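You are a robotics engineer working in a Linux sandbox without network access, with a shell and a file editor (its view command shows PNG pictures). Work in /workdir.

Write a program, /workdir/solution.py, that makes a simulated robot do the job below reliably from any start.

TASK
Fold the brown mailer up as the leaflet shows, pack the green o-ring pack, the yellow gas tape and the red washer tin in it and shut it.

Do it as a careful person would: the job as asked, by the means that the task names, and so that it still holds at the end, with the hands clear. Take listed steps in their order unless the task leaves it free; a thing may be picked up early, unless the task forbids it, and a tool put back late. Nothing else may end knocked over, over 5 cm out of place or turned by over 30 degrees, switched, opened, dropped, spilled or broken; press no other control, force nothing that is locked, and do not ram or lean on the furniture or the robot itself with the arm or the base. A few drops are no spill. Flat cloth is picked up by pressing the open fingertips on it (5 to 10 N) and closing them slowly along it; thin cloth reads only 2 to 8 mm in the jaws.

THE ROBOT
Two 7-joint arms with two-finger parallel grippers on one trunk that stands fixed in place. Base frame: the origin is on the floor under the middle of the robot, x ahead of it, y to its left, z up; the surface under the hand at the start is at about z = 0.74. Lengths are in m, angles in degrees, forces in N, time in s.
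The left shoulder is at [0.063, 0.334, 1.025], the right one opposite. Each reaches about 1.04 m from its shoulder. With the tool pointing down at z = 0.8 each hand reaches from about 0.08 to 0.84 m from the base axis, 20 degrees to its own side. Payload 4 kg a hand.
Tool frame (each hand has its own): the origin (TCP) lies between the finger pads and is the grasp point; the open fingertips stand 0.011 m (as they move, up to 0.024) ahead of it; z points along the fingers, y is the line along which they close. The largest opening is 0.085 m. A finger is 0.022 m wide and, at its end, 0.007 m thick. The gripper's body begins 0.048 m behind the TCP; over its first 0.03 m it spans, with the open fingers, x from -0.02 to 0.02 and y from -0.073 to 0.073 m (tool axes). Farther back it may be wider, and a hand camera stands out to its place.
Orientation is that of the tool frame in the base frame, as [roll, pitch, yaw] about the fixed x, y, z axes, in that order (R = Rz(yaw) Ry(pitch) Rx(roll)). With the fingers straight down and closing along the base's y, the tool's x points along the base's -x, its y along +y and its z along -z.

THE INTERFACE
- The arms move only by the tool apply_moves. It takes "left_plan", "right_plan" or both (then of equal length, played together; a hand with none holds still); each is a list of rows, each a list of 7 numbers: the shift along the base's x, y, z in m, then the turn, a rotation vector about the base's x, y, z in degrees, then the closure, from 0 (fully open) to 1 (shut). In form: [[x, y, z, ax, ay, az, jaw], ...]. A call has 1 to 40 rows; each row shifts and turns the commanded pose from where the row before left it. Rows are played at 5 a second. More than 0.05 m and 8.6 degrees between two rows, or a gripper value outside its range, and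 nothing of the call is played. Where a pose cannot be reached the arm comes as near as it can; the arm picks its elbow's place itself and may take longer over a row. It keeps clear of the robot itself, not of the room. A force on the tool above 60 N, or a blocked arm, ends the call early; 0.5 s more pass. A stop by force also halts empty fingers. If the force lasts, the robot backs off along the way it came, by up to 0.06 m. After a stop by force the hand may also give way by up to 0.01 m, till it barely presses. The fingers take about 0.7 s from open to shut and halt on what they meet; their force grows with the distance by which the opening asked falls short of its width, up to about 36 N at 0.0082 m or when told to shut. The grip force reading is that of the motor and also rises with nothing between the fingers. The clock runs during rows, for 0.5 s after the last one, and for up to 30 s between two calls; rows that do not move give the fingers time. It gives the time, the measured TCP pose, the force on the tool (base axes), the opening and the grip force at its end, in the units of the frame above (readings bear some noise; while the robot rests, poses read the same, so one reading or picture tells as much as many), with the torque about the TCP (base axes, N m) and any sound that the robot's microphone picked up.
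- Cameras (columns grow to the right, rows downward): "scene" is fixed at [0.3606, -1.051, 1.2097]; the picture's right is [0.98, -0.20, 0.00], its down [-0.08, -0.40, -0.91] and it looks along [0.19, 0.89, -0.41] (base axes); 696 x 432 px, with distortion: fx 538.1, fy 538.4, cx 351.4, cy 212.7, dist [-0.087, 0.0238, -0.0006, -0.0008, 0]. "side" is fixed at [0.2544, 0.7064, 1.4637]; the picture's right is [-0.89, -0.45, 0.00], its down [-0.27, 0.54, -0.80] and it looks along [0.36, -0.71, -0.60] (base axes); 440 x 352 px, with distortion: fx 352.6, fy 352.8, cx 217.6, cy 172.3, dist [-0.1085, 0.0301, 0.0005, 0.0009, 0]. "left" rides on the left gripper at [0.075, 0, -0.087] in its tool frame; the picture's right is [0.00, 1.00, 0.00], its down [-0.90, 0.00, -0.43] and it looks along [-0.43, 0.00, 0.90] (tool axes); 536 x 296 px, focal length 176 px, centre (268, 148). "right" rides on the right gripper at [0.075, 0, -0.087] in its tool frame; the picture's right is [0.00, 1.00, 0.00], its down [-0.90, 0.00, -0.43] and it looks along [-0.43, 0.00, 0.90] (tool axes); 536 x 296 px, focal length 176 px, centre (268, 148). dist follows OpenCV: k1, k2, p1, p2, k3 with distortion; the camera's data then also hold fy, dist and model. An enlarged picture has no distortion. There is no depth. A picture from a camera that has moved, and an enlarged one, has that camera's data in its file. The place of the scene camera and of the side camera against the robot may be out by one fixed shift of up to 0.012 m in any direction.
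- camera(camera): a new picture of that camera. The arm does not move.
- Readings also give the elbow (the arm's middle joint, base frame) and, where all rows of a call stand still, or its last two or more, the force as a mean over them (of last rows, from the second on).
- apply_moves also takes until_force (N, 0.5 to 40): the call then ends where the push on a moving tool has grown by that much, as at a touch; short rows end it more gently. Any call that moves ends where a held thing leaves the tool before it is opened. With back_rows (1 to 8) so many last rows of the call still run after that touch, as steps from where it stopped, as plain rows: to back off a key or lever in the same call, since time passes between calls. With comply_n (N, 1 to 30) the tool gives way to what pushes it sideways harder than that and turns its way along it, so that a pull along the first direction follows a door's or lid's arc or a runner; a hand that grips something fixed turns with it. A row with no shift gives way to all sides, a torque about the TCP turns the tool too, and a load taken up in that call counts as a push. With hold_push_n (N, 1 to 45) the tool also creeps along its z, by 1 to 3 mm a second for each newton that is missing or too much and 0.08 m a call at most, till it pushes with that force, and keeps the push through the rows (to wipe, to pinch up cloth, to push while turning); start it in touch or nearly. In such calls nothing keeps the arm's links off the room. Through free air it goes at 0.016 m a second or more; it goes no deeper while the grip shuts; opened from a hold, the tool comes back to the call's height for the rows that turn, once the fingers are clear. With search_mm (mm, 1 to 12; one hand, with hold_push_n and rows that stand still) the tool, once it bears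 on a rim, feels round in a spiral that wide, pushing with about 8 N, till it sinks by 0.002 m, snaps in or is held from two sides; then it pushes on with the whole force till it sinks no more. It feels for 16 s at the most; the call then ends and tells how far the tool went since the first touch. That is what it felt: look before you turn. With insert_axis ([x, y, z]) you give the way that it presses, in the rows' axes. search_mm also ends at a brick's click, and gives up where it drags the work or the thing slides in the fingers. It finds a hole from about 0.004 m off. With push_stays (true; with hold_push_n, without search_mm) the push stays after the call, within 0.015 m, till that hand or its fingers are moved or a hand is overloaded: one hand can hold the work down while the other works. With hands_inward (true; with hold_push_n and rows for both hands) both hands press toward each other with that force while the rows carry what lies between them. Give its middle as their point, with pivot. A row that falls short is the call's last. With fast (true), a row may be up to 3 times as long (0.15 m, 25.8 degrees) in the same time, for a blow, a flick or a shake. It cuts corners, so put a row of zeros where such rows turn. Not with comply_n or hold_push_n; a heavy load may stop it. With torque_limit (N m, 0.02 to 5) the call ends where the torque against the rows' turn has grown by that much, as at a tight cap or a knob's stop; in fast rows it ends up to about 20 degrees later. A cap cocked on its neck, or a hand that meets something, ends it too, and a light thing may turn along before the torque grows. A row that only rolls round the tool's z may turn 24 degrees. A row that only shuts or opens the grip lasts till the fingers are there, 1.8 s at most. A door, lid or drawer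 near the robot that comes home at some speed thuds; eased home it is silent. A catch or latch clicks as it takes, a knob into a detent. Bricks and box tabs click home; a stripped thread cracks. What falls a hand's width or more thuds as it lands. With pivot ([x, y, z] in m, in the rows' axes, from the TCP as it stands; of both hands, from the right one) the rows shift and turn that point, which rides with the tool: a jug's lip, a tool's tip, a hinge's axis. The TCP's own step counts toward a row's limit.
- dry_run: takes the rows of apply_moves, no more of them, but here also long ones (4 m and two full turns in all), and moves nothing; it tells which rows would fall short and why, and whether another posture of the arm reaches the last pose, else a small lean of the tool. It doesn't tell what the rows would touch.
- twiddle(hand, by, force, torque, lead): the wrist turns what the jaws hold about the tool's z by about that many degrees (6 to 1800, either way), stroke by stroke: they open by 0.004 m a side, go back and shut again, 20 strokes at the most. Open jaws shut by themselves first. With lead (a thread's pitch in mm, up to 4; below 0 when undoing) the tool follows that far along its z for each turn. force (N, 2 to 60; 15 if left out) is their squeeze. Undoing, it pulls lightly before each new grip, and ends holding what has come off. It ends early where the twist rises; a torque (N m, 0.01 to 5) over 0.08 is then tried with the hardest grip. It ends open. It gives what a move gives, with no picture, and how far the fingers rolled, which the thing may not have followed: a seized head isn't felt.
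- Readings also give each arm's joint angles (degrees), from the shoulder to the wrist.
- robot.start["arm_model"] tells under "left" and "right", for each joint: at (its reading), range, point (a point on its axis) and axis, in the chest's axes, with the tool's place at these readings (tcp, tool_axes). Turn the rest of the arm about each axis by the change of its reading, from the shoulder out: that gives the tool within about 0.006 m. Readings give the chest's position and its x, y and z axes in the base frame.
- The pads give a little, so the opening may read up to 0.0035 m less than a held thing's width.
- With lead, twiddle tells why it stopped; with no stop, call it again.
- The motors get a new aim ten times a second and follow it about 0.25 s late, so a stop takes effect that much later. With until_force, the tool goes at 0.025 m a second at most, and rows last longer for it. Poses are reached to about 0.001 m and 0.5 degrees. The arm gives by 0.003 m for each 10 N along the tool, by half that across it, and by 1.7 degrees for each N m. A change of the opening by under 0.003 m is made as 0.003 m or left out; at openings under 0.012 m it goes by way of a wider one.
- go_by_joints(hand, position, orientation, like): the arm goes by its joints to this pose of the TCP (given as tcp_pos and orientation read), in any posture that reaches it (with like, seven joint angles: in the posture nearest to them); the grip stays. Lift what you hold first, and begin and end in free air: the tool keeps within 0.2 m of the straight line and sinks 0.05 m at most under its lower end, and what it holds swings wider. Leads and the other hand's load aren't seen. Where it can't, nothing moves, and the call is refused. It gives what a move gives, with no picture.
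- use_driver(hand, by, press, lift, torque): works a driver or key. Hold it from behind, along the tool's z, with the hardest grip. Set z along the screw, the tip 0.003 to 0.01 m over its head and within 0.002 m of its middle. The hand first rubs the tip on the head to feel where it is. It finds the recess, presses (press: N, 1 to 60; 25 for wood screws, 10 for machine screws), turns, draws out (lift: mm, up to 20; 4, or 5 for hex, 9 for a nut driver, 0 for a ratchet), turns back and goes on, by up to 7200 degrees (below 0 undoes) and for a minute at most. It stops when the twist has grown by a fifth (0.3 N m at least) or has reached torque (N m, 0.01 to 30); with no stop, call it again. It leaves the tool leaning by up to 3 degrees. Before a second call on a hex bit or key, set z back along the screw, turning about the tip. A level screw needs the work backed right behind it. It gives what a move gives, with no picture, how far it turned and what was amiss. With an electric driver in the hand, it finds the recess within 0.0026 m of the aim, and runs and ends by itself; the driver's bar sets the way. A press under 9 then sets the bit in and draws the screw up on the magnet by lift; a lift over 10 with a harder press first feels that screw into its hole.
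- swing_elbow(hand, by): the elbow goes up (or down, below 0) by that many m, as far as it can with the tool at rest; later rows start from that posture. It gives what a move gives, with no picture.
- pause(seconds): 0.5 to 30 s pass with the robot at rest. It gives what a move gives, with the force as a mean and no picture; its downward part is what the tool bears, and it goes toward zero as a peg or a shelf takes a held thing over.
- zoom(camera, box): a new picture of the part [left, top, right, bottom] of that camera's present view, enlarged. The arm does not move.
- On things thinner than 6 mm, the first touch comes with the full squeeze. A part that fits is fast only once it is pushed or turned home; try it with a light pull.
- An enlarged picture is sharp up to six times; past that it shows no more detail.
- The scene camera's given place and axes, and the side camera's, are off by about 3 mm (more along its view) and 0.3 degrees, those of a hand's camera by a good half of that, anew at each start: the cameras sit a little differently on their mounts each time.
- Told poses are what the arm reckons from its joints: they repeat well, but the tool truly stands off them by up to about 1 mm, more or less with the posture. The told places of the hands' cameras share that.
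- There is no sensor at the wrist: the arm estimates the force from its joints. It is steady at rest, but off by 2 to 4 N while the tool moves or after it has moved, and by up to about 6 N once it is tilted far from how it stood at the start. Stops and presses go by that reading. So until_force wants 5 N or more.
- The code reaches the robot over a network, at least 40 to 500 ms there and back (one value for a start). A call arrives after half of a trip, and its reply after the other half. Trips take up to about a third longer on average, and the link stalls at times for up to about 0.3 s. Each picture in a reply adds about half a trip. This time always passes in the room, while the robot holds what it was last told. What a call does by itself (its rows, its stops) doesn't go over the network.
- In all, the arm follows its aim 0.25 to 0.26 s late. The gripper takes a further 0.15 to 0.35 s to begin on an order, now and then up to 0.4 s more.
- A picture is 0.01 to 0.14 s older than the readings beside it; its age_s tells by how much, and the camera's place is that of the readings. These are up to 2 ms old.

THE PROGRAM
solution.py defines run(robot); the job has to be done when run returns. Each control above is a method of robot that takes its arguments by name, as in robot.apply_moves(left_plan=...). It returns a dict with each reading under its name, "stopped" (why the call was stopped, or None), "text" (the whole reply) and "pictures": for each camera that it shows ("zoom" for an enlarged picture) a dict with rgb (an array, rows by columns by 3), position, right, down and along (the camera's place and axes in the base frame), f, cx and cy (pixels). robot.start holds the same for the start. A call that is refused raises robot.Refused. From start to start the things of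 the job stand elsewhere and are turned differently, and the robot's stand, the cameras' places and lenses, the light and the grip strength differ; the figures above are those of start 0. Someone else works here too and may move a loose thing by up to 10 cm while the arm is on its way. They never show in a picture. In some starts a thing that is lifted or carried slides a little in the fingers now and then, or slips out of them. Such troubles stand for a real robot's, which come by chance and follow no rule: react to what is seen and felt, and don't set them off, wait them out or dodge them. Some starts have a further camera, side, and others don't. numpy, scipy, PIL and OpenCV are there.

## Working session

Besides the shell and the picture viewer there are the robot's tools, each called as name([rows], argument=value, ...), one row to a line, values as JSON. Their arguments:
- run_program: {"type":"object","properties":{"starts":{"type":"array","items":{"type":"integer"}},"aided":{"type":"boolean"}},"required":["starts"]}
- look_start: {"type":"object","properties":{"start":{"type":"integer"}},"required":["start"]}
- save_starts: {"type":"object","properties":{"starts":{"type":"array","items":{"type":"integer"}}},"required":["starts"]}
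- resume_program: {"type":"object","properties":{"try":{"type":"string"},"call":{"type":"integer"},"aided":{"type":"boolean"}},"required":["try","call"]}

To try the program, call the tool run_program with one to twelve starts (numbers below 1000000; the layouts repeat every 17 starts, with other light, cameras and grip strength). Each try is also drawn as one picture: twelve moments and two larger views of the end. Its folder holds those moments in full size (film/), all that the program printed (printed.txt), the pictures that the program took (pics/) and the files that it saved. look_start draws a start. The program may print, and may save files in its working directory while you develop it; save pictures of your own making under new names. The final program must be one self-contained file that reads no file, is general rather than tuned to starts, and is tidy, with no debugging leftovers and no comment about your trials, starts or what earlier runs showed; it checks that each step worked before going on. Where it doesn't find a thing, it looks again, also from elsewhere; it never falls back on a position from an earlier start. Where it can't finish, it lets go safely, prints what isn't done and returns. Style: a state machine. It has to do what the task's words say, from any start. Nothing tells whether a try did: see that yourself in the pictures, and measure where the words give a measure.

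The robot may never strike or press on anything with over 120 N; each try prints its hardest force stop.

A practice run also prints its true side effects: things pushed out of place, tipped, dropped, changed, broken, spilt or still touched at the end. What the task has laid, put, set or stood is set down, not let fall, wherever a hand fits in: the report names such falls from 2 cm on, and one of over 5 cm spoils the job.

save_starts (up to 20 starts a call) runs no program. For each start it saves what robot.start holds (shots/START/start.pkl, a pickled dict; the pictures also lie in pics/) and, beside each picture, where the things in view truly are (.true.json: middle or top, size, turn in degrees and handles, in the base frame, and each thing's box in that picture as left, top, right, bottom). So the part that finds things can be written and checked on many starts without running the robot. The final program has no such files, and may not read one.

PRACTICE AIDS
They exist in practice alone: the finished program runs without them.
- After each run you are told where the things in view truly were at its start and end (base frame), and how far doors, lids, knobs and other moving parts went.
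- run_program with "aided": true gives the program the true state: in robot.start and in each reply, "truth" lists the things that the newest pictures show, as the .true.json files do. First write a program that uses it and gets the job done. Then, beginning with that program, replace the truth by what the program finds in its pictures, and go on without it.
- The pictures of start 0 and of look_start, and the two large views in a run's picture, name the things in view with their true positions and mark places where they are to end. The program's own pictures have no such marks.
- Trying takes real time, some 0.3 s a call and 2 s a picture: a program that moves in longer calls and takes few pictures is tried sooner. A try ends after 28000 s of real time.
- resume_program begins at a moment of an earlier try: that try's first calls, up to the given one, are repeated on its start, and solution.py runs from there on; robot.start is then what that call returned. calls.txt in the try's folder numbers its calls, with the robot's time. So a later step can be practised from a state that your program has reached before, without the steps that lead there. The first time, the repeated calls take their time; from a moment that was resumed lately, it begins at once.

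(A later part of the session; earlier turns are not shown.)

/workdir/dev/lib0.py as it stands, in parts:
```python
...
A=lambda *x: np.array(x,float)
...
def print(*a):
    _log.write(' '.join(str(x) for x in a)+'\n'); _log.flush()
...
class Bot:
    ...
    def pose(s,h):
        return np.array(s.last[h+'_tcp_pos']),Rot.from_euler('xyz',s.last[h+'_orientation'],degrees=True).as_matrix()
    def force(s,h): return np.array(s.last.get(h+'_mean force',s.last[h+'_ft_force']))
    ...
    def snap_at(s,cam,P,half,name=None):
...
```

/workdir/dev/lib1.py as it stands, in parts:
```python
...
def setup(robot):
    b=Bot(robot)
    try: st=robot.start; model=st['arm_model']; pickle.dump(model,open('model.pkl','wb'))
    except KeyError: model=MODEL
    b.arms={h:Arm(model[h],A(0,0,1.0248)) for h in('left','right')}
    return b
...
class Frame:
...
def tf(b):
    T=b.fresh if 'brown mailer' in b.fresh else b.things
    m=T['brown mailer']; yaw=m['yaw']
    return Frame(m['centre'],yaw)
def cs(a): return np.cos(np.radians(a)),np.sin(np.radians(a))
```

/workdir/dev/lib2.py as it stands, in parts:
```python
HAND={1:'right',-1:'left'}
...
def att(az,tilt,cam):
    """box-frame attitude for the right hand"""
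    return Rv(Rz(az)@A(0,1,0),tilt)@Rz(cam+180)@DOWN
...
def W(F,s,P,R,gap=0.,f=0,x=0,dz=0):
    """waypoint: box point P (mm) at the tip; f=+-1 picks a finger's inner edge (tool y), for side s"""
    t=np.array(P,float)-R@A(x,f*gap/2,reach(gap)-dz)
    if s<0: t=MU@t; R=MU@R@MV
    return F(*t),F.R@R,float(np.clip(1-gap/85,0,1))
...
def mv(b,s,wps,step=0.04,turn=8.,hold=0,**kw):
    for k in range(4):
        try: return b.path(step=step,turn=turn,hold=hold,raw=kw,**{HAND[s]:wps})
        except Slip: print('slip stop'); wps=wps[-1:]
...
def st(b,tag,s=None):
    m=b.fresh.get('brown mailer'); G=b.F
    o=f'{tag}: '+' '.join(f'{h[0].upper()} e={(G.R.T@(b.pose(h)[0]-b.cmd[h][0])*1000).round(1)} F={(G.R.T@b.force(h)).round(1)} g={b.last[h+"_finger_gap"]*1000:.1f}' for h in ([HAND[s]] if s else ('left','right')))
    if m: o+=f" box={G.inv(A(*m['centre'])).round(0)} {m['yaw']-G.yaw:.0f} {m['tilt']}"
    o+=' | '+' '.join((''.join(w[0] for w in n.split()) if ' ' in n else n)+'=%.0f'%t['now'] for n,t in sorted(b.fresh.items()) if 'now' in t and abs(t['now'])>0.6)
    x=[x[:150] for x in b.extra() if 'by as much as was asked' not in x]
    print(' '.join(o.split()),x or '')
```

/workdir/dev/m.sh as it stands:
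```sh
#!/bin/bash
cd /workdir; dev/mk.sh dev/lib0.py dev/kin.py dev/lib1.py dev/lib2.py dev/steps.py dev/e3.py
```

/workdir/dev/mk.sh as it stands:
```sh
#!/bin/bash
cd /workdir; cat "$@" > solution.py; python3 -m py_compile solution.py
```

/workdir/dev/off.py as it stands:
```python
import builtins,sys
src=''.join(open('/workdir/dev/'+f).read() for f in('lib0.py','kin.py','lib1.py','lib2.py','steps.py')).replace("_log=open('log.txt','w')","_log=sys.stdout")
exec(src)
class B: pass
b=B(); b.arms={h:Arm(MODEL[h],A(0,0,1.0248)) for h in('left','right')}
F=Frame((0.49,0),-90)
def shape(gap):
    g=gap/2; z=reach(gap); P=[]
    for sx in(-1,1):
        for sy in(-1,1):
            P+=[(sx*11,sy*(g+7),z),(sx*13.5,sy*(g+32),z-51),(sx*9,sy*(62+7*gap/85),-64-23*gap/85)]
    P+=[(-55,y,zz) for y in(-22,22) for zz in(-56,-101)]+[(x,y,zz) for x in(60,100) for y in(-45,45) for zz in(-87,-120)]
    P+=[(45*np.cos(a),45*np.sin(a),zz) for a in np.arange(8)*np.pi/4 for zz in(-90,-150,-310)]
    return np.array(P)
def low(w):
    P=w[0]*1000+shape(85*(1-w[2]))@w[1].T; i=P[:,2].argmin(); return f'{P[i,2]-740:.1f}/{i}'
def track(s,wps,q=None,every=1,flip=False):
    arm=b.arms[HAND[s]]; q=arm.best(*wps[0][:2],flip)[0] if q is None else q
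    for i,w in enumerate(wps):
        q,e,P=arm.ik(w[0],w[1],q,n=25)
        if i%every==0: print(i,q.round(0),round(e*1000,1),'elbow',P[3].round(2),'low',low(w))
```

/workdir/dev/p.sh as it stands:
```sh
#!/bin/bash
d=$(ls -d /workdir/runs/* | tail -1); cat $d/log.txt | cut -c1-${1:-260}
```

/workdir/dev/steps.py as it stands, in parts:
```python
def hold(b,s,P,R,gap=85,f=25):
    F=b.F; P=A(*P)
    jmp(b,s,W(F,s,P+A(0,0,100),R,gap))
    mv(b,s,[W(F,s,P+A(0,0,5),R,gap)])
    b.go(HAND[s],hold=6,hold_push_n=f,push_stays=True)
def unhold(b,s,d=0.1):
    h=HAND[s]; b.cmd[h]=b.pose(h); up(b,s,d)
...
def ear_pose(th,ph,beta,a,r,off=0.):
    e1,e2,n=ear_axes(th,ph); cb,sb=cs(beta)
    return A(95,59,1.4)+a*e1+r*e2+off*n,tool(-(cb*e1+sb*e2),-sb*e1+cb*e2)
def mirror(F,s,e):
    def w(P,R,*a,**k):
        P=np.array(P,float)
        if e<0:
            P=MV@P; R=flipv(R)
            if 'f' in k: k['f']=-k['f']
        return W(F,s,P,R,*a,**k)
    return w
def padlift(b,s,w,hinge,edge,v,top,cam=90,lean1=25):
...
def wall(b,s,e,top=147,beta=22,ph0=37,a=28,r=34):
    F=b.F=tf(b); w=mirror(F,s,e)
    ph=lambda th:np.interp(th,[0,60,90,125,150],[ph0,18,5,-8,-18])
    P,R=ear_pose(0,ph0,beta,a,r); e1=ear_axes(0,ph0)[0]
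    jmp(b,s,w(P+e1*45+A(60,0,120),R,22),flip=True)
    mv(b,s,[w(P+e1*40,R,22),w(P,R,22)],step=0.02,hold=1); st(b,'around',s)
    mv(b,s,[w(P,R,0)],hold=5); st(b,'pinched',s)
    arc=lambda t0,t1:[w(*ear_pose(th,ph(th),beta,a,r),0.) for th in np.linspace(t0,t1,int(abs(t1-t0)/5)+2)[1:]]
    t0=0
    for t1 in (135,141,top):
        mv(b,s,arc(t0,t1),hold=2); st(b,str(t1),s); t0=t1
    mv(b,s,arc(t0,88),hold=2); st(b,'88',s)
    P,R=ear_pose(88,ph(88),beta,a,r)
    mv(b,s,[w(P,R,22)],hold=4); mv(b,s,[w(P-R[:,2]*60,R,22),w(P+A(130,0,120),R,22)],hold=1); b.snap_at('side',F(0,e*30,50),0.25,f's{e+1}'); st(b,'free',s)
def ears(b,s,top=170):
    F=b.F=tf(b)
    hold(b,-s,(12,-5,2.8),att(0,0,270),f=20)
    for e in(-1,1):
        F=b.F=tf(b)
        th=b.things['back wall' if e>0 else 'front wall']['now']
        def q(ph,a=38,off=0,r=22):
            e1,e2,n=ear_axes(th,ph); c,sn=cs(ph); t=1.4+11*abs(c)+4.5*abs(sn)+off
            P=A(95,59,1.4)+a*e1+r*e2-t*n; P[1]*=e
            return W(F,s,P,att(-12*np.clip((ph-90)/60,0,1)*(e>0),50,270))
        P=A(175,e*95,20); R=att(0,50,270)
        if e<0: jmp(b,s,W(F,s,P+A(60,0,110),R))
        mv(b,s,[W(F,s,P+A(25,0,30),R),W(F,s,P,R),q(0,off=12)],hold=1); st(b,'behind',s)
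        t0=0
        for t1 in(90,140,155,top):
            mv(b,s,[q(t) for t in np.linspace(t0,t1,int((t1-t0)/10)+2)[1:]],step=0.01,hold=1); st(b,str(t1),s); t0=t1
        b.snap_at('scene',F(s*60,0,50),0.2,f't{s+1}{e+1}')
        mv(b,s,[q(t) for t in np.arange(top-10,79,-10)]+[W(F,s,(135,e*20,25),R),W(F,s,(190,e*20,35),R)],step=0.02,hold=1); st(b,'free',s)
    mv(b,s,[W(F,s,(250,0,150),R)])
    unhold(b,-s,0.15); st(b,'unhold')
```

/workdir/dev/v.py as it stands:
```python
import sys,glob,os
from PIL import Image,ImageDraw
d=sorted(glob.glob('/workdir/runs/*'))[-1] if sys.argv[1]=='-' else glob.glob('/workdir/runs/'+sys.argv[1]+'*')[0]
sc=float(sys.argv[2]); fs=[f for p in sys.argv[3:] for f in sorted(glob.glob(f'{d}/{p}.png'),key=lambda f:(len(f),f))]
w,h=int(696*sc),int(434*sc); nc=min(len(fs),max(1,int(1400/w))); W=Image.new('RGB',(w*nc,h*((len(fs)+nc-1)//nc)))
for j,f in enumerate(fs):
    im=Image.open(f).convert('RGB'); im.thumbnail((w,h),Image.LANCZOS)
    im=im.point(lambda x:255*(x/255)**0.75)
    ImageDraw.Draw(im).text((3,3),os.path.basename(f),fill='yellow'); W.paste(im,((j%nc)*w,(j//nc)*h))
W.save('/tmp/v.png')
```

resume_program(try="023_start1", call=65, aided=true)

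```text
start 1: the program crashed; ended at 224 s after 24 calls; force stops 0; side effects: none; picture: runs/024_start1/film.png
truly, at the start (base frame, m): brown mailer middle [0.564, -0.061, 0.741], turned -89.0 degrees; green o-ring pack middle [0.703, -0.289, 0.748], turned 65.0 degrees; brown mailer inside top [0.568, -0.061, 0.743], turned -89.0 degrees; yellow gas tape middle [0.573, -0.407, 0.748], turned -91.0 degrees; red washer tin middle [0.624, 0.303, 0.748], turned 99.0 degrees; brown mailer left front ear middle [0.469, 0.058, 0.741], turned to -0.0 degrees (shut 90.0, open 0.0); brown mailer left outer wall middle [0.561, 0.072, 0.741], turned to -0.0 degrees (shut 90.0, open 0.0); brown mailer left wall top middle [0.56, 0.11, 0.741], turned to 0.0 degrees (shut 90.0, open 0.0); brown mailer left inner wall middle [0.559, 0.147, 0.741], turned to 0.0 degrees (shut 90.0, open 0.0); brown mailer front wall middle [0.47, -0.063, 0.741], turned to 0.0 degrees (shut 90.0, open 0.0); brown mailer right inner wall middle [0.568, -0.269, 0.741], turned to 0.0 degrees (shut 90.0, open 0.0); brown mailer right front ear middle [0.474, -0.184, 0.741], turned to -0.0 degrees (shut 90.0, open 0.0); brown mailer right wall top middle [0.568, -0.232, 0.741], turned to 0.0 degrees (shut 90.0, open 0.0); brown mailer right outer wall middle [0.567, -0.194, 0.741], turned to -0.0 degrees (shut 90.0, open 0.0); brown mailer left back ear middle [0.653, 0.062, 0.741], turned to 0.0 degrees (shut 90.0, open 0.0); brown mailer back wall middle [0.657, -0.059, 0.741], turned to -0.0 degrees (shut 90.0, open 0.0)
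truly, at the end (base frame, m): brown mailer middle [0.527, -0.004, 0.741], turned -89.0 degrees; green o-ring pack middle [0.703, -0.289, 0.748], turned 65.0 degrees; brown mailer inside top [0.531, -0.004, 0.743], turned -89.0 degrees; yellow gas tape middle [0.573, -0.407, 0.748], turned -91.0 degrees; red washer tin middle [0.624, 0.303, 0.748], turned 99.0 degrees; brown mailer lid middle [0.646, -0.002, 0.853], turned to 0.0 degrees (shut 90.0, open 0.0); brown mailer front wall middle [0.455, -0.005, 0.773], turned to 68.7 degrees (shut 90.0, open 0.0); brown mailer back wall middle [0.602, -0.003, 0.772], turned to 61.5 degrees (shut 90.0, open 0.0); brown mailer right front ear middle [0.482, -0.101, 0.782], turned to 85.7 degrees (shut 90.0, open 0.0); brown mailer left lid wing middle [0.645, 0.111, 0.853], turned to 0.0 degrees (shut 90.0, open 0.0); brown mailer right back ear middle [0.58, -0.101, 0.783], turned to 84.1 degrees (shut 90.0, open 0.0); brown mailer tuck flap middle [0.688, -0.002, 0.93], turned to -0.0 degrees (shut 90.0, open 0.0); brown mailer right inner wall middle [0.53, -0.212, 0.742], turned to 0.0 degrees (shut 90.0, open 0.0); brown mailer left front ear middle [0.453, 0.117, 0.772], turned to -1.7 degrees (shut 90.0, open 0.0); brown mailer right lid wing middle [0.648, -0.115, 0.853], turned to 0.0 degrees (shut 90.0, open 0.0); brown mailer left back ear middle [0.601, 0.119, 0.77], turned to -2.6 degrees (shut 90.0, open 0.0)
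truly, parts that move: brown mailer left front ear turns from 90 (shut) to 0 (open) degrees: -0 at the start, -14.4 to -0 on the way, -1.7 at the end; brown mailer left outer wall turns from 90 (shut) to 0 (open) degrees: -0 at the start, -0 to 0.1 on the way, 0 at the end; brown mailer left wall top turns from 90 (shut) to 0 (open) degrees: 0 at the start, 0 to 0.3 on the way, 0.3 at the end; brown mailer left inner wall turns from 90 (shut) to 0 (open) degrees: 0 at the start, 0 to 0.2 on the way, 0.2 at the end; brown mailer front wall turns from 90 (shut) to 0 (open) degrees: 0 at the start, -0.2 to 143.8 on the way, 68.7 at the end; brown mailer right inner wall turns from 90 (shut) to 0 (open) degrees: 0 at the start, 0 to 0 on the way, 0 at the end; brown mailer right front ear turns from 90 (shut) to 0 (open) degrees: -0 at the start, -16.3 to 161.6 on the way, 85.7 at the end; brown mailer right wall top turns from 90 (shut) to 0 (open) degrees: 0 at the start, 0 to 0 on the way, -0 at the end
Traceback (most recent call last):
  File "solution.py", line 19, in run
    try: main(robot)
         ~~~~^^^^^^^
  File "solution.py", line 280, in main
    ears(b,-1)
    ~~~~^^^^^^
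  File "solution.py", line 258, in ears
    hold(b,-s,(12,-5,2.8),att(0,0,270),f=20)
    ~~~~^^^^^^^^^^^^^^^^^^^^^^^^^^^^^^^^^^^^
  File "solution.py", line 203, in hold
    jmp(b,s,W(F,s,P+A(0,0,100),R,gap))
    ~~~^^^^^^^^^^^^^^^^^^^^^^^^^^^^^^^
  File "solution.py", line 185, in jmp
    jump(b,h,w[0],w[1],flip)
    ~~~~^^^^^^^^^^^^^^^^^^^^
  File "solution.py", line 147, in jump
    r=b.call('go_by_joints',hand=h,position=[float(x) for x in p],orientation=[float(x) for x in Rot.from_matrix(R).as_euler('xyz',degrees=True)],like=[float(x) for x in q])
  File "solution.py", line 40, in call
    return s.absorb(getattr(s.r,name)(**k))
                    ~~~~~~~~~~~~~~~~~^^^^^
Refused: it found no way there; nothing moved
```

```bash
cd /workdir; dev/p.sh 220; python3 dev/v.py - 0.66 't??' 'u?' 'fail'
```

```text
behind: R e=[-0.6 -0.3 -0.2] F=[ 1.7 -0.4 -0.5] g=0.0 box=[0. 0. 1.] 0 0 | bw=71 fw=79 lbe=-3 lfe=-2 rbe=7 rfe=6 
90: R e=[-0.1 0.1 -0.1] F=[ 2.1 -0.9 -0.8] g=0.0 box=[0. 0. 1.] 0 0 | bw=71 fw=79 lbe=-3 lfe=-2 rbe=7 rfe=88 
140: R e=[-0.7 0.2 0.1] F=[ 2.4 -0.5 -0.4] g=0.0 box=[0. 0. 1.] 0 0 | bw=71 fw=76 lbe=-3 lfe=-2 rbe=7 rfe=135 
155: R e=[ 0.2 -0. -0. ] F=[ 3.2 0. -0.8] g=0.0 box=[0. 0. 1.] 0 0 | bw=71 fw=72 lbe=-3 lfe=-2 rbe=7 rfe=147 
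170: R e=[-0.7 0.4 0.1] F=[2.3 0.4 0.2] g=0.0 box=[0. 0. 1.] 0 0 | bw=71 fw=69 lbe=-3 lfe=-2 rbe=7 rfe=162 
free: R e=[-0.1 -0.7 0.2] F=[ 1.3 -1. -2. ] g=0.0 box=[0. 0. 1.] 0 0 | bw=71 fw=69 lbe=-3 lfe=-2 rbe=7 rfe=86 
behind: R e=[-0. -0.4 -0.5] F=[ 2.2 -0.4 -1.6] g=0.0 box=[0. 0. 1.] 0 0 | bw=71 fw=69 lbe=-3 lfe=-2 rbe=7 rfe=86 
90: R e=[ 0. -0.6 -0.5] F=[ 1.6 -0.6 -2.8] g=0.0 box=[0. 0. 1.] 0 0 | bw=73 fw=69 lbe=-3 lfe=-2 rbe=88 rfe=86 
140: R e=[-0.4 -0.6 -0. ] F=[ 2.7 -1.4 -1.3] g=0.0 box=[0. 0. 1.] 0 0 | bw=69 fw=69 lbe=-3 lfe=-2 rbe=133 rfe=86 
155: R e=[ 0.1 -0.6 -0.6] F=[ 2. -0.5 -0.7] g=0.0 box=[0. 0. 1.] 0 0 | bw=66 fw=69 lbe=-3 lfe=-2 rbe=146 rfe=86 
170: R e=[-0.3 -0.4 -0.3] F=[ 1.4 -1.5 0.7] g=0.0 box=[0. 0. 1.] 0 0 | bw=62 fw=69 lbe=-3 lfe=-2 rbe=162 rfe=86 
free: R e=[-0.1 -0.7 -0.6] F=[ 1.6 -0.9 -2. ] g=0.0 box=[0. 0. 1.] 0 0 | bw=62 fw=69 lbe=-3 lfe=-2 rbe=84 rfe=86 
unhold: L e=[ -1.3 -0.8 -10.9] F=[-0. -0.3 -0.9] g=85.3 R e=[-0.7 0.4 -1.6] F=[ 1.3 -0.9 -1.3] g=0.0 box=[0. 0. 1.] 0 0 | bw=62 fw=69 lbe=-3 lfe=-2 rbe=84 rfe=86 
calls 22
```

View /tmp/v.png

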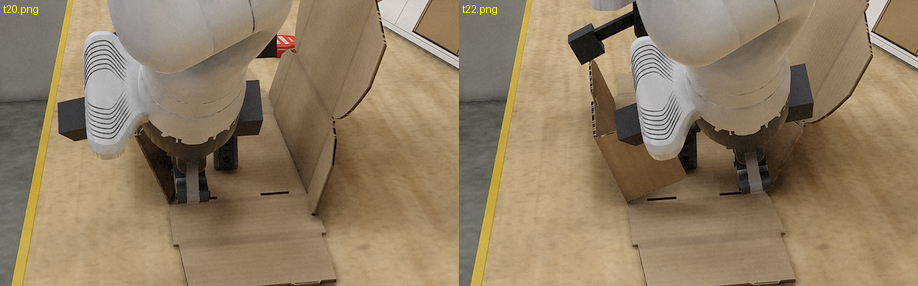

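```bash
cd /workdir; python3 - <<'E'
s=open('dev/steps.py').read()
s=s.replace("def q(ph,a=38,off=0,r=22)","def q(ph,a=38,off=0,r=13)").replace("(90,140,155,top)","(top,)")
s=s.replace("    unhold(b,-s,0.15); st(b,'unhold')\n","    unhold(b,-s,0.15); park(b,-s); st(b,'unhold')\n")
s=s.replace("b.snap_at('scene',F(s*60,0,50),0.2,f't{s+1}{e+1}')","pass")
s+='''def park(b,s):
    p,R=b.pose(HAND[s]); mv(b,s,[(A(0.45,-s*0.33,1.0),R,None)])
def side(b,s):
    F=b.F=tf(b); v=-5; cam=270
    hold(b,-s,(62,-8,2.8),att(0,0,0),gap=0,f=25); F=b.F=tf(b); st(b,'hold')
    q=padlift(b,s,mirror(F,s,1),170.5,240,v,81,cam=cam)
    fo=1 if att(0,5,cam)[0,1]>0 else -1
    lo=lambda u,w,al,g=85:W(F,s,(u,v,w),att(0,al,cam),g,f=fo)
    mv(b,s,[lo(200,75,25),lo(255,75,35),lo(255,14,50)],hold=1); st(b,'free',s)
    wps=[lo(215,12,50),lo(196,14,50)]+[lo(98+97*cs(a)[0],1.4+97*cs(a)[1],50+20*(a-12)/92) for a in np.arange(16,105,8)]
    mv(b,s,wps[:7],step=0.015,hold=1); st(b,'half',s)
    mv(b,s,wps[7:],step=0.015,hold=1); st(b,'raised',s); b.snap_at('scene',F(s*90,0,60),0.2,'s0'); b.snap_at('side',F(s*60,0,60),0.15,'s1')
    mv(b,s,[lo(120,95,70),lo(170,70,70),lo(225,45,68)],step=0.03,hold=1); st(b,'free',s)
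    mv(b,s,[lo(160,35,65),lo(125,40,62),lo(100,45,60)],step=0.015,hold=1); st(b,'two',s); b.snap_at('side',F(s*60,0,60),0.15,'s2')
    def grip(psi,wo,rho=47):
        I=A(92-rho*cs(psi)[0]-1.4*cs(psi)[1],69+rho*cs(psi)[1]+1.4*cs(psi)[0]); d=I-A(99.5,wo)
        return lo(99.5,wo,np.degrees(np.arctan2(d[1],-d[0])),np.hypot(*d))
    mv(b,s,[grip(p,45) for p in (40,30,20,10,0)],step=0.015,hold=2); st(b,'level',s); b.snap_at('side',F(s*60,0,60),0.15,'s3')
    mv(b,s,[grip(p,wo) for p,wo in ((-10,43),(-20,40),(-30,37),(-40,35),(-50,33))],step=0.015,hold=2); st(b,'down',s); b.snap_at('side',F(s*60,0,60),0.15,'s4')
    mv(b,s,[lo(99.5,30,0,g) for g in(30,24,18)],hold=3); st(b,'18',s)
    mv(b,s,[lo(99.5,30,0,g) for g in(14,10)],hold=3); st(b,'10',s)
    mv(b,s,[W(F,s,(94,v,30),att(0,0,cam),0)],hold=5); st(b,'shut',s); b.snap_at('side',F(s*60,0,60),0.15,'s5')
    mv(b,s,[W(F,s,(94,v,30),att(0,0,cam),30)],hold=4); st(b,'open',s)
'''
open('dev/steps.py','w').write(s)
E
cat > dev/e3.py <<'E'
def main(robot):
    b=setup(robot); F=b.F=tf(b)
    park(b,-1)
    ears(b,-1)
    print('calls',b.n)
    side(b,1)
    print('calls',b.n)
E
dev/m.sh; tail -3 runs/024_start1/calls.txt
```

```text
86 219.5 s apply_moves
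87 221.1 s apply_moves
88 223.6 s apply_moves
```

resume_program(try="024_start1", call=87, aided=true)

```text
start 1: the program ran to its end; ended at 335 s after 43 calls; force stops 0; side effects: mailer is still touched; mailer right side is still touched; mailer right inner is still touched; picture: runs/025_start1/film.png
truly, at the start (base frame, m): brown mailer middle [0.564, -0.061, 0.741], turned -89.0 degrees; green o-ring pack middle [0.703, -0.289, 0.748], turned 65.0 degrees; brown mailer inside top [0.568, -0.061, 0.743], turned -89.0 degrees; yellow gas tape middle [0.573, -0.407, 0.748], turned -91.0 degrees; red washer tin middle [0.624, 0.303, 0.748], turned 99.0 degrees; brown mailer left front ear middle [0.469, 0.058, 0.741], turned to -0.0 degrees (shut 90.0, open 0.0); brown mailer left outer wall middle [0.561, 0.072, 0.741], turned to -0.0 degrees (shut 90.0, open 0.0); brown mailer left wall top middle [0.56, 0.11, 0.741], turned to 0.0 degrees (shut 90.0, open 0.0); brown mailer left inner wall middle [0.559, 0.147, 0.741], turned to 0.0 degrees (shut 90.0, open 0.0); brown mailer front wall middle [0.47, -0.063, 0.741], turned to 0.0 degrees (shut 90.0, open 0.0); brown mailer right inner wall middle [0.568, -0.269, 0.741], turned to 0.0 degrees (shut 90.0, open 0.0); brown mailer right front ear middle [0.474, -0.184, 0.741], turned to -0.0 degrees (shut 90.0, open 0.0); brown mailer right wall top middle [0.568, -0.232, 0.741], turned to 0.0 degrees (shut 90.0, open 0.0); brown mailer right outer wall middle [0.567, -0.194, 0.741], turned to -0.0 degrees (shut 90.0, open 0.0); brown mailer left back ear middle [0.653, 0.062, 0.741], turned to 0.0 degrees (shut 90.0, open 0.0); brown mailer back wall middle [0.657, -0.059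, 0.741], turned to -0.0 degrees (shut 90.0, open 0.0)
truly, at the end (base frame, m): brown mailer middle [0.53, -0.003, 0.741], turned -90.0 degrees; green o-ring pack middle [0.703, -0.289, 0.748], turned 65.0 degrees; brown mailer inside top [0.534, -0.003, 0.743], turned -90.0 degrees; yellow gas tape middle [0.573, -0.407, 0.748], turned -91.0 degrees; red washer tin middle [0.624, 0.303, 0.748], turned 99.0 degrees; brown mailer right wall top middle [0.53, -0.101, 0.814], turned to 19.8 degrees (shut 90.0, open 0.0); brown mailer right inner wall middle [0.53, -0.074, 0.794], turned to 112.7 degrees (shut 90.0, open 0.0); brown mailer right outer wall middle [0.53, -0.102, 0.776], turned to 89.8 degrees (shut 90.0, open 0.0); brown mailer right front ear middle [0.485, -0.098, 0.782], turned to 89.8 degrees (shut 90.0, open 0.0); brown mailer left front ear middle [0.484, 0.092, 0.782], turned to 89.1 degrees (shut 90.0, open 0.0); brown mailer right back ear middle [0.582, -0.098, 0.783], turned to 89.9 degrees (shut 90.0, open 0.0); brown mailer left back ear middle [0.581, 0.094, 0.783], turned to 86.0 degrees (shut 90.0, open 0.0); brown mailer left outer wall middle [0.529, 0.13, 0.742], turned to 0.0 degrees (shut 90.0, open 0.0); brown mailer front wall middle [0.459, -0.004, 0.774], turned to 70.1 degrees (shut 90.0, open 0.0); brown mailer back wall middle [0.605, -0.003, 0.772], turned to 61.6 degrees (shut 90.0, open 0.0); brown mailer left wall top middle [0.529, 0.168, 0.742], turned to 0.3 degrees (shut 90.0, open 0.0)
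truly, parts that move: brown mailer left front ear turns from 90 (shut) to 0 (open) degrees: -0 at the start, -1.8 to 171.7 on the way, 89.1 at the end; brown mailer left outer wall turns from 90 (shut) to 0 (open) degrees: -0 at the start, -0 to -0 on the way, 0 at the end; brown mailer left wall top turns from 90 (shut) to 0 (open) degrees: 0 at the start, 0 to 0.3 on the way, 0.3 at the end; brown mailer left inner wall turns from 90 (shut) to 0 (open) degrees: 0 at the start, 0 to 0.2 on the way, 0.2 at the end; brown mailer front wall turns from 90 (shut) to 0 (open) degrees: 0 at the start, 0 to 78.9 on the way, 70.1 at the end; brown mailer right inner wall turns from 90 (shut) to 0 (open) degrees: 0 at the start, 0 to 118.3 on the way, 112.7 at the end; brown mailer right front ear turns from 90 (shut) to 0 (open) degrees: -0 at the start, -0 to 162.4 on the way, 89.8 at the end; brown mailer right wall top turns from 90 (shut) to 0 (open) degrees: 0 at the start, -0.4 to 19.8 on the way, 19.8 at the end
```

```bash
cd /workdir; dev/p.sh 220; python3 dev/v.py - 0.66 's?' 'fail'
```

```text
behind: L e=[-0. 0.2 0.9] F=[-0.2 0.6 0.2] g=0.0 box=[0. 0. 1.] 0 0 | bw=60 fw=69 lbe=-3 lfe=-2 rbe=85 rfe=86 
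170: L e=[-0.9 0.2 1.1] F=[-1. 3.4 1. ] g=0.0 box=[0. 2. 1.] -1 0 | bw=60 fw=70 lbe=-3 lfe=172 rbe=85 rfe=86 
free: L e=[-0.8 -0.1 1. ] F=[ 0. 0.6 -0.5] g=0.0 box=[0. 2. 1.] -1 0 | bw=60 fw=70 lbe=-3 lfe=89 rbe=85 rfe=86 
behind: L e=[-1.9 2. 3.8] F=[-2.4 2.7 5. ] g=0.0 box=[0. 0. 1.] 0 0 | bw=60 fw=70 lbe=-3 lfe=89 rbe=85 rfe=86 
170: L e=[-0.2 0.8 1.3] F=[-0.6 0.6 0.1] g=0.0 box=[0. 0. 1.] 0 0 | bw=60 fw=70 lbe=167 lfe=89 rbe=85 rfe=86 
free: L e=[-0.6 0.2 0.9] F=[0.3 1.1 0.2] g=0.0 box=[0. 0. 1.] 0 0 | bw=60 fw=70 lbe=86 lfe=89 rbe=85 rfe=86 
unhold: L e=[ 0.8 1.2 -0. ] F=[-1.2 2.2 -0.3] g=0.0 R e=[ 1.5 -2.1 -10.7] F=[ 0.2 -1.4 0.2] g=85.3 box=[0. 0. 1.] 0 0 | bw=60 fw=70 lbe=86 lfe=89 
calls 16
hold: L e=[0. 0. 0.] F=[-4.4 -4.5 18.8] g=0.0 R e=[ 1.3 -2.1 -10.7] F=[ 1.3 -1.1 -0.3] g=85.3 box=[0. 0. 1.] 0 0 | bw=60 fw=70 lbe=86 lfe=89 rbe=85 rfe=86 
preload -0.2: R e=[5.6 1. 0.4] F=[ 8.5 -1.7 1. ] g=85.6 box=[0. 0. 1.] 0 0 | bw=60 fw=70 lbe=86 lfe=89 rbe=85 rfe=86 
lifted: R e=[ 1.1 0.4 -0.2] F=[ 2.6 -1.8 0.2] g=85.3 box=[0. 0. 1.] 0 0 | bw=60 fw=70 lbe=86 lfe=89 rbe=85 rfe=86 riw=60 row=8 rwt=12 
free: R e=[ 0. 0.1 -0.3] F=[ 2.3 -1.9 -1.8] g=85.3 box=[0. 0. 1.] 0 0 | bw=60 fw=70 lbe=86 lfe=89 rfe=86 riw=28 
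half: R e=[1.2 0.5 0.4] F=[ 3.6 0.6 -2.5] g=85.3 box=[0. 1. 1.] 0 0 | bw=60 fw=70 lbe=86 lfe=89 rbe=85 rfe=86 riw=38 row=37 rwt=5 
raised: R e=[ 0.6 -0. 0.7] F=[ 1.8 -0.5 1.3] g=85.3 box=[0. 1. 1.] 0 0 | bw=60 fw=70 lbe=86 lfe=89 rbe=97 rfe=100 riw=42 row=94 rwt=7 
free: R e=[ 0.9 0.1 -0.2] F=[ 0.3 -1.4 0.4] g=85.3 box=[0. 1. 1.] 0 0 | bw=60 fw=70 lbe=86 lfe=89 rbe=85 rfe=86 riw=29 row=46 rwt=1 
two: R e=[0.2 0.2 0.1] F=[ 1.7 -0.2 0.3] g=85.3 box=[0. 1. 1.] 0 0 | bw=60 fw=70 lbe=86 lfe=89 rbe=90 rfe=90 riw=40 row=90 rwt=5 
level: R e=[-0.1 0.4 0.8] F=[ 2.1 -0.9 0.5] g=60.0 box=[0. 1. 1.] 0 0 | bw=60 fw=69 lbe=86 lfe=89 rbe=99 rfe=104 riw=80 row=95 rwt=13 
down: R e=[-1.3 0.3 16.3] F=[ 3.7 -7.8 30.8] g=40.8 box=[0. 1. 1.] 0 0 | bw=60 fw=69 lbe=86 lfe=89 rbe=90 rfe=90 riw=118 row=90 rwt=7 
18: R e=[-9.5 0.7 15.5] F=[-8.1 -4.4 25.9] g=38.8 box=[0. 1. 1.] 0 0 | bw=61 fw=70 lbe=86 lfe=89 rbe=90 rfe=89 riw=114 row=90 rwt=16 
10: R e=[-12.7 0.6 14.8] F=[-11.8 -3.3 24.5] g=37.6 box=[0. 1. 1.] 0 0 | bw=61 fw=70 lbe=86 lfe=89 rbe=90 rfe=90 riw=114 row=90 rwt=18 
shut: R e=[-11.9 0.6 15. ] F=[-11.6 -3.2 24.7] g=37.2 box=[0. 1. 1.] 0 0 | bw=61 fw=70 lbe=86 lfe=89 rbe=90 rfe=90 riw=113 row=90 rwt=19 
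open: R e=[-11.4 0.6 16.1] F=[-8. -3.8 25.7] g=36.9 box=[0. 1. 1.] 0 0 | bw=62 fw=70 lbe=86 lfe=89 rbe=90 rfe=90 riw=113 row=90 rwt=20 
calls 43
```

View /tmp/v.png

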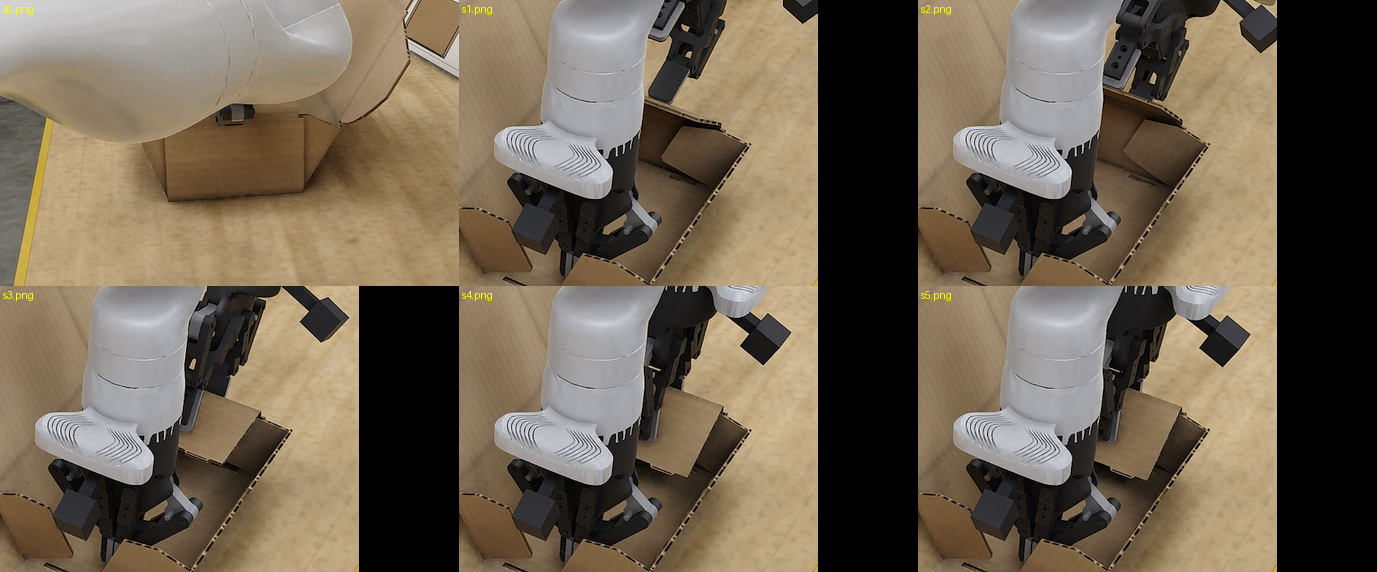

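```bash
cd /workdir; sed -n '38,50p' runs/023_start1/calls.txt | tr '\n' ';'; cat > /tmp/t.py <<'E'
exec(open('/workdir/dev/off.py').read())
ph=lambda th:np.interp(th,[0,60,90,125,140,150,160,170],[37,18,5,-8,-18,-36,-55,-70])
F=Frame((0.53,0),-90)
for e in(1,-1):
    w=mirror(F,1,e)
    track(1,[w(*ear_pose(th,ph(th),22,28,34),3) for th in np.arange(0,171,5)],every=17,flip=True)
    track(1,[w(*ear_pose(th,ph(th),22,28,34),3) for th in np.arange(130,171,5)],every=2,flip=True)
E
python3 /tmp/t.py
```

```text
38 87.6 s apply_moves;39 89.4 s apply_moves;40 94.6 s apply_moves;41 96.8 s apply_moves;42 98.0 s apply_moves;43 100.8 s apply_moves;44 103.1 s apply_moves;45 113.4 s go_by_joints;46 116.0 s apply_moves;47 118.4 s apply_moves;48 125.0 s apply_moves;49 126.4 s apply_moves;50 127.8 s apply_moves;0 [  -2.   80.    4.   39.  130.  -96. -154.] 0.0 elbow [ 0.47 -0.35  1.1 ] low 9.0/9
17 [-11.  67.   0.  90. 105. -72. -30.] 0.0 elbow [ 0.44 -0.41  1.19] low 13.8/14
34 [ 20.  40.   7. 107. 128. -24.  26.] 0.0 elbow [ 0.32 -0.24  1.34] low 28.3/6
0 [-11.  65.   1.  95. 103. -70.  23.] 0.0 elbow [ 0.43 -0.41  1.2 ] low 13.0/12
2 [-10.  63.   1.  97. 103. -67.  33.] 0.0 elbow [ 0.43 -0.4   1.22] low 18.1/0
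4 [ -3.  54.   3.  97. 111. -57.  34.] 0.0 elbow [ 0.4  -0.35  1.27] low 23.7/0
6 [  8.  46.   5. 101. 120. -41.  31.] 0.0 elbow [ 0.36 -0.29  1.32] low 29.7/0
8 [ 20.  40.   7. 107. 128. -24.  26.] 0.0 elbow [ 0.32 -0.24  1.34] low 28.3/6
0 [ -9.  59.  -1. 141.  60. -63. 127.] 0.0 elbow [ 0.42 -0.39  1.24] low 9.0/6
17 [-12.  64.   1. 103. 112. -73.  -8.] 0.0 elbow [ 0.43 -0.41  1.21] low 13.8/12
34 [  25.   49.   21.   90.  139.  -62. -158.] 0.0 elbow [ 0.35 -0.2   1.3 ] low 28.3/9
0 [-11.  64.   1.  98. 114. -73. -60.] 0.0 elbow [ 0.43 -0.41  1.21] low 13.0/14
2 [ -9.  62.   2.  99. 114. -71. -74.] 0.0 elbow [ 0.43 -0.4   1.22] low 18.1/3
4 [ -2.  52.   4. 106. 114. -58. -94.] 0.0 elbow [ 0.39 -0.35  1.28] low 23.7/3
6 [  10.   45.    8.  102.  127.  -50. -130.] 0.0 elbow [ 0.36 -0.28  1.32] low 29.7/3
8 [  25.   49.   21.   90.  139.  -62. -158.] 0.0 elbow [ 0.35 -0.2   1.3 ] low 28.3/9
```

```bash
cd /workdir; python3 - <<'E'
s=open('dev/steps.py').read()
s=s.replace("[0,60,90,125,150],[ph0,18,5,-8,-18]","[0,60,90,125,140,150,160,170],[ph0,18,5,-8,-18,-36,-55,-70]").replace("top=147","top=165")
s=s.replace("    for t1 in (135,141,top):\n        mv(b,s,arc(t0,t1),hold=2); st(b,str(t1),s); t0=t1\n","    for t1 in (140,150,155,160,top):\n        mv(b,s,arc(t0,t1),hold=2); st(b,str(t1),s); t0=t1\n        if b.force(HAND[s])[2]>20: break\n")
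s=s.replace("arc(t0,88),hold=2); st(b,'88',s)","arc(t0,92),hold=2); st(b,'92',s)").replace("ear_pose(88,ph(88)","ear_pose(92,ph(92)")
open('dev/steps.py','w').write(s)
E
cat > dev/e3.py <<'E'
def main(robot):
    b=setup(robot); F=b.F=tf(b)
    mv(b,-1,[(F(-400,-120,300),)])
    wall(b,1,1)
    wall(b,1,-1)
    print('calls',b.n)
E
dev/m.sh
```

```text
(no output)
```

resume_program(try="023_start1", call=43, aided=true)

```text
start 1: the program ran to its end; ended at 177 s after 27 calls; force stops 0; side effects: none; picture: runs/026_start1/film.png
truly, at the start (base frame, m): brown mailer middle [0.564, -0.061, 0.741], turned -89.0 degrees; green o-ring pack middle [0.703, -0.289, 0.748], turned 65.0 degrees; brown mailer inside top [0.568, -0.061, 0.743], turned -89.0 degrees; yellow gas tape middle [0.573, -0.407, 0.748], turned -91.0 degrees; red washer tin middle [0.624, 0.303, 0.748], turned 99.0 degrees; brown mailer left front ear middle [0.469, 0.058, 0.741], turned to -0.0 degrees (shut 90.0, open 0.0); brown mailer left outer wall middle [0.561, 0.072, 0.741], turned to -0.0 degrees (shut 90.0, open 0.0); brown mailer left wall top middle [0.56, 0.11, 0.741], turned to 0.0 degrees (shut 90.0, open 0.0); brown mailer left inner wall middle [0.559, 0.147, 0.741], turned to 0.0 degrees (shut 90.0, open 0.0); brown mailer front wall middle [0.47, -0.063, 0.741], turned to 0.0 degrees (shut 90.0, open 0.0); brown mailer right inner wall middle [0.568, -0.269, 0.741], turned to 0.0 degrees (shut 90.0, open 0.0); brown mailer right front ear middle [0.474, -0.184, 0.741], turned to -0.0 degrees (shut 90.0, open 0.0); brown mailer right wall top middle [0.568, -0.232, 0.741], turned to 0.0 degrees (shut 90.0, open 0.0); brown mailer right outer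 wall middle [0.567, -0.194, 0.741], turned to -0.0 degrees (shut 90.0, open 0.0); brown mailer left back ear middle [0.653, 0.062, 0.741], turned to 0.0 degrees (shut 90.0, open 0.0); brown mailer back wall middle [0.657, -0.059, 0.741], turned to -0.0 degrees (shut 90.0, open 0.0)
truly, at the end (base frame, m): brown mailer middle [0.53, 0.0, 0.741], turned -90.0 degrees; green o-ring pack middle [0.703, -0.289, 0.748], turned 65.0 degrees; brown mailer inside top [0.534, 0.0, 0.743], turned -90.0 degrees; yellow gas tape middle [0.573, -0.407, 0.748], turned -91.0 degrees; red washer tin middle [0.624, 0.303, 0.748], turned 99.0 degrees; brown mailer right inner wall middle [0.528, -0.208, 0.743], turned to 1.0 degrees (shut 90.0, open 0.0); brown mailer right front ear middle [0.464, -0.12, 0.775], turned to -11.0 degrees (shut 90.0, open 0.0); brown mailer right wall top middle [0.528, -0.171, 0.742], turned to 1.1 degrees (shut 90.0, open 0.0); brown mailer right lid wing middle [0.606, -0.113, 0.867], turned to -0.0 degrees (shut 90.0, open 0.0); brown mailer right outer wall middle [0.529, -0.133, 0.742], turned to 0.3 degrees (shut 90.0, open 0.0); brown mailer right back ear middle [0.598, -0.121, 0.774], turned to -11.2 degrees (shut 90.0, open 0.0); brown mailer front wall middle [0.47, 0.001, 0.776], turned to 89.5 degrees (shut 90.0, open 0.0); brown mailer lid middle [0.607, 0.0, 0.867], turned to 0.1 degrees (shut 90.0, open 0.0); brown mailer tuck flap middle [0.62, 0.0, 0.954], turned to 0.0 degrees (shut 90.0, open 0.0); brown mailer back wall middle [0.594, 0.0, 0.776], turned to 81.6 degrees (shut 90.0, open 0.0); brown mailer left inner wall middle [0.531, 0.208, 0.742], turned to 0.0 degrees (shut 90.0, open 0.0)
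truly, parts that move: brown mailer left front ear turns from 90 (shut) to 0 (open) degrees: -0 at the start, -60.5 to -0 on the way, -28.2 at the end; brown mailer left outer wall turns from 90 (shut) to 0 (open) degrees: -0 at the start, -0 to -0 on the way, 0 at the end; brown mailer left wall top turns from 90 (shut) to 0 (open) degrees: 0 at the start, 0 to 0 on the way, -0 at the end; brown mailer left inner wall turns from 90 (shut) to 0 (open) degrees: 0 at the start, 0 to 0 on the way, 0 at the end; brown mailer front wall turns from 90 (shut) to 0 (open) degrees: 0 at the start, 0 to 157.8 on the way, 89.5 at the end; brown mailer right inner wall turns from 90 (shut) to 0 (open) degrees: 0 at the start, 0 to 1.3 on the way, 1 at the end; brown mailer right front ear turns from 90 (shut) to 0 (open) degrees: -0 at the start, -63.9 to 76.9 on the way, -11 at the end; brown mailer right wall top turns from 90 (shut) to 0 (open) degrees: 0 at the start, 0 to 4 on the way, 1.1 at the end
```

```bash
cd /workdir; dev/p.sh 220
```

```text
around: R e=[ 0.5 -0.7 0.4] F=[ 1.8 -0.5 -0.5] g=22.4 box=[0. 0. 1.] 0 0 | rbe=38 rfe=37 
pinched: R e=[ 0.3 -0.6 0.4] F=[ 1.9 -0.7 -0.6] g=2.7 box=[0. 0. 2.] 0 0 | rbe=37 rfe=37 
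140: R e=[-0.2 -0.2 1.5] F=[ 1.8 -0.7 0.7] g=3.2 box=[-0. -2. 2.] 1 0 | bw=139 fw=1 lbe=-4 rbe=-18 rfe=37 
150: R e=[-0.7 0.4 3.5] F=[0.9 0.4 6.6] g=3.6 box=[-0. -3. 3.] 1 1 | bw=146 fw=1 lbe=-18 rbe=-35 rfe=37 
155: R e=[-0.9 1.4 4.1] F=[-0.5 0.4 6.8] g=3.6 box=[-1. -4. 3.] 1 2 | bw=150 fw=2 lbe=-29 rbe=-44 rfe=37 
160: R e=[-0.6 1.9 5. ] F=[-1.2 0.8 7.2] g=3.6 box=[-1. -5. 4.] 2 2 | bw=153 fw=2 lbe=-42 rbe=-54 rfe=37 row=1 
165: R e=[-0.7 1.8 4.4] F=[-0.9 0.9 5.8] g=3.2 box=[-0. -6. 5.] 2 2 | bw=157 fw=1 lbe=-60 rbe=-63 rfe=37 row=2 
92: R e=[0.4 0. 2.5] F=[ 1.4 -1.2 3. ] g=2.7 box=[-3. 0. 20.] 0 7 | bw=92 fw=1 lbe=-28 rbe=4 rfe=37 riw=1 row=2 rwt=4 
free: R e=[-0.1 -1.6 1.1] F=[ 1.8 -0.9 -1.4] g=22.0 box=[-2. -2. 1.] -2 0 | bw=89 fw=1 rbe=-11 rfe=37 riw=1 rwt=1 
around: R e=[ 0.5 -0.5 0.1] F=[ 1.2 -0.4 -0.5] g=22.0 box=[0. 0. 1.] 0 0 | bw=89 fw=1 rbe=-11 rfe=37 riw=1 rwt=1 
pinched: R e=[ 0.5 -0.4 0.2] F=[ 1.1 -0.3 -0.3] g=2.7 box=[0. 0. 1.] 0 0 | bw=89 rbe=-11 rfe=37 riw=1 rwt=1 
140: R e=[-0.1 0.3 1.8] F=[ 1.1 -0.1 2.7] g=3.2 box=[1. 1. 2.] -1 0 | bw=85 fw=138 lfe=-4 rbe=-11 rfe=-17 riw=1 rwt=1 
150: R e=[-0.5 0.5 3.8] F=[ 0.6 -2. 6. ] g=3.2 box=[-0. 2. 3.] -1 1 | bw=84 fw=146 lfe=-18 rbe=-11 rfe=-35 riw=1 rwt=1 
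155: R e=[-0.9 0.2 4. ] F=[-0.3 -2.5 6.3] g=3.2 box=[-1. 4. 3.] -1 1 | bw=84 fw=150 lfe=-29 rbe=-11 rfe=-44 riw=1 rwt=1 
160: R e=[-0.7 0.4 4.5] F=[ 0.8 -3.3 7.8] g=3.2 box=[-0. 5. 3.] -1 1 | bw=84 fw=153 lfe=-42 rbe=-11 rfe=-54 riw=1 rwt=1 
165: R e=[-0.3 0.6 3.7] F=[-1.1 -3.6 7.5] g=3.2 box=[-0. 6. 6.] -1 2 | bw=82 fw=158 lfe=-60 rbe=-11 rfe=-64 riw=1 row=2 rwt=1 
92: R e=[ 0.3 -0.6 2.8] F=[ 1.3 -1.4 4.5] g=2.7 box=[-3. -1. 15.] 0 6 | bw=82 fw=92 lfe=-28 rbe=-11 rfe=4 riw=1 row=2 rwt=3 
free: R e=[ 0.9 -0.5 0.4] F=[ 0.6 0.1 -1. ] g=22.0 box=[1. 3. 1.] 2 0 | bw=82 fw=90 rbe=-11 rfe=-11 riw=1 rwt=1 
calls 27
```

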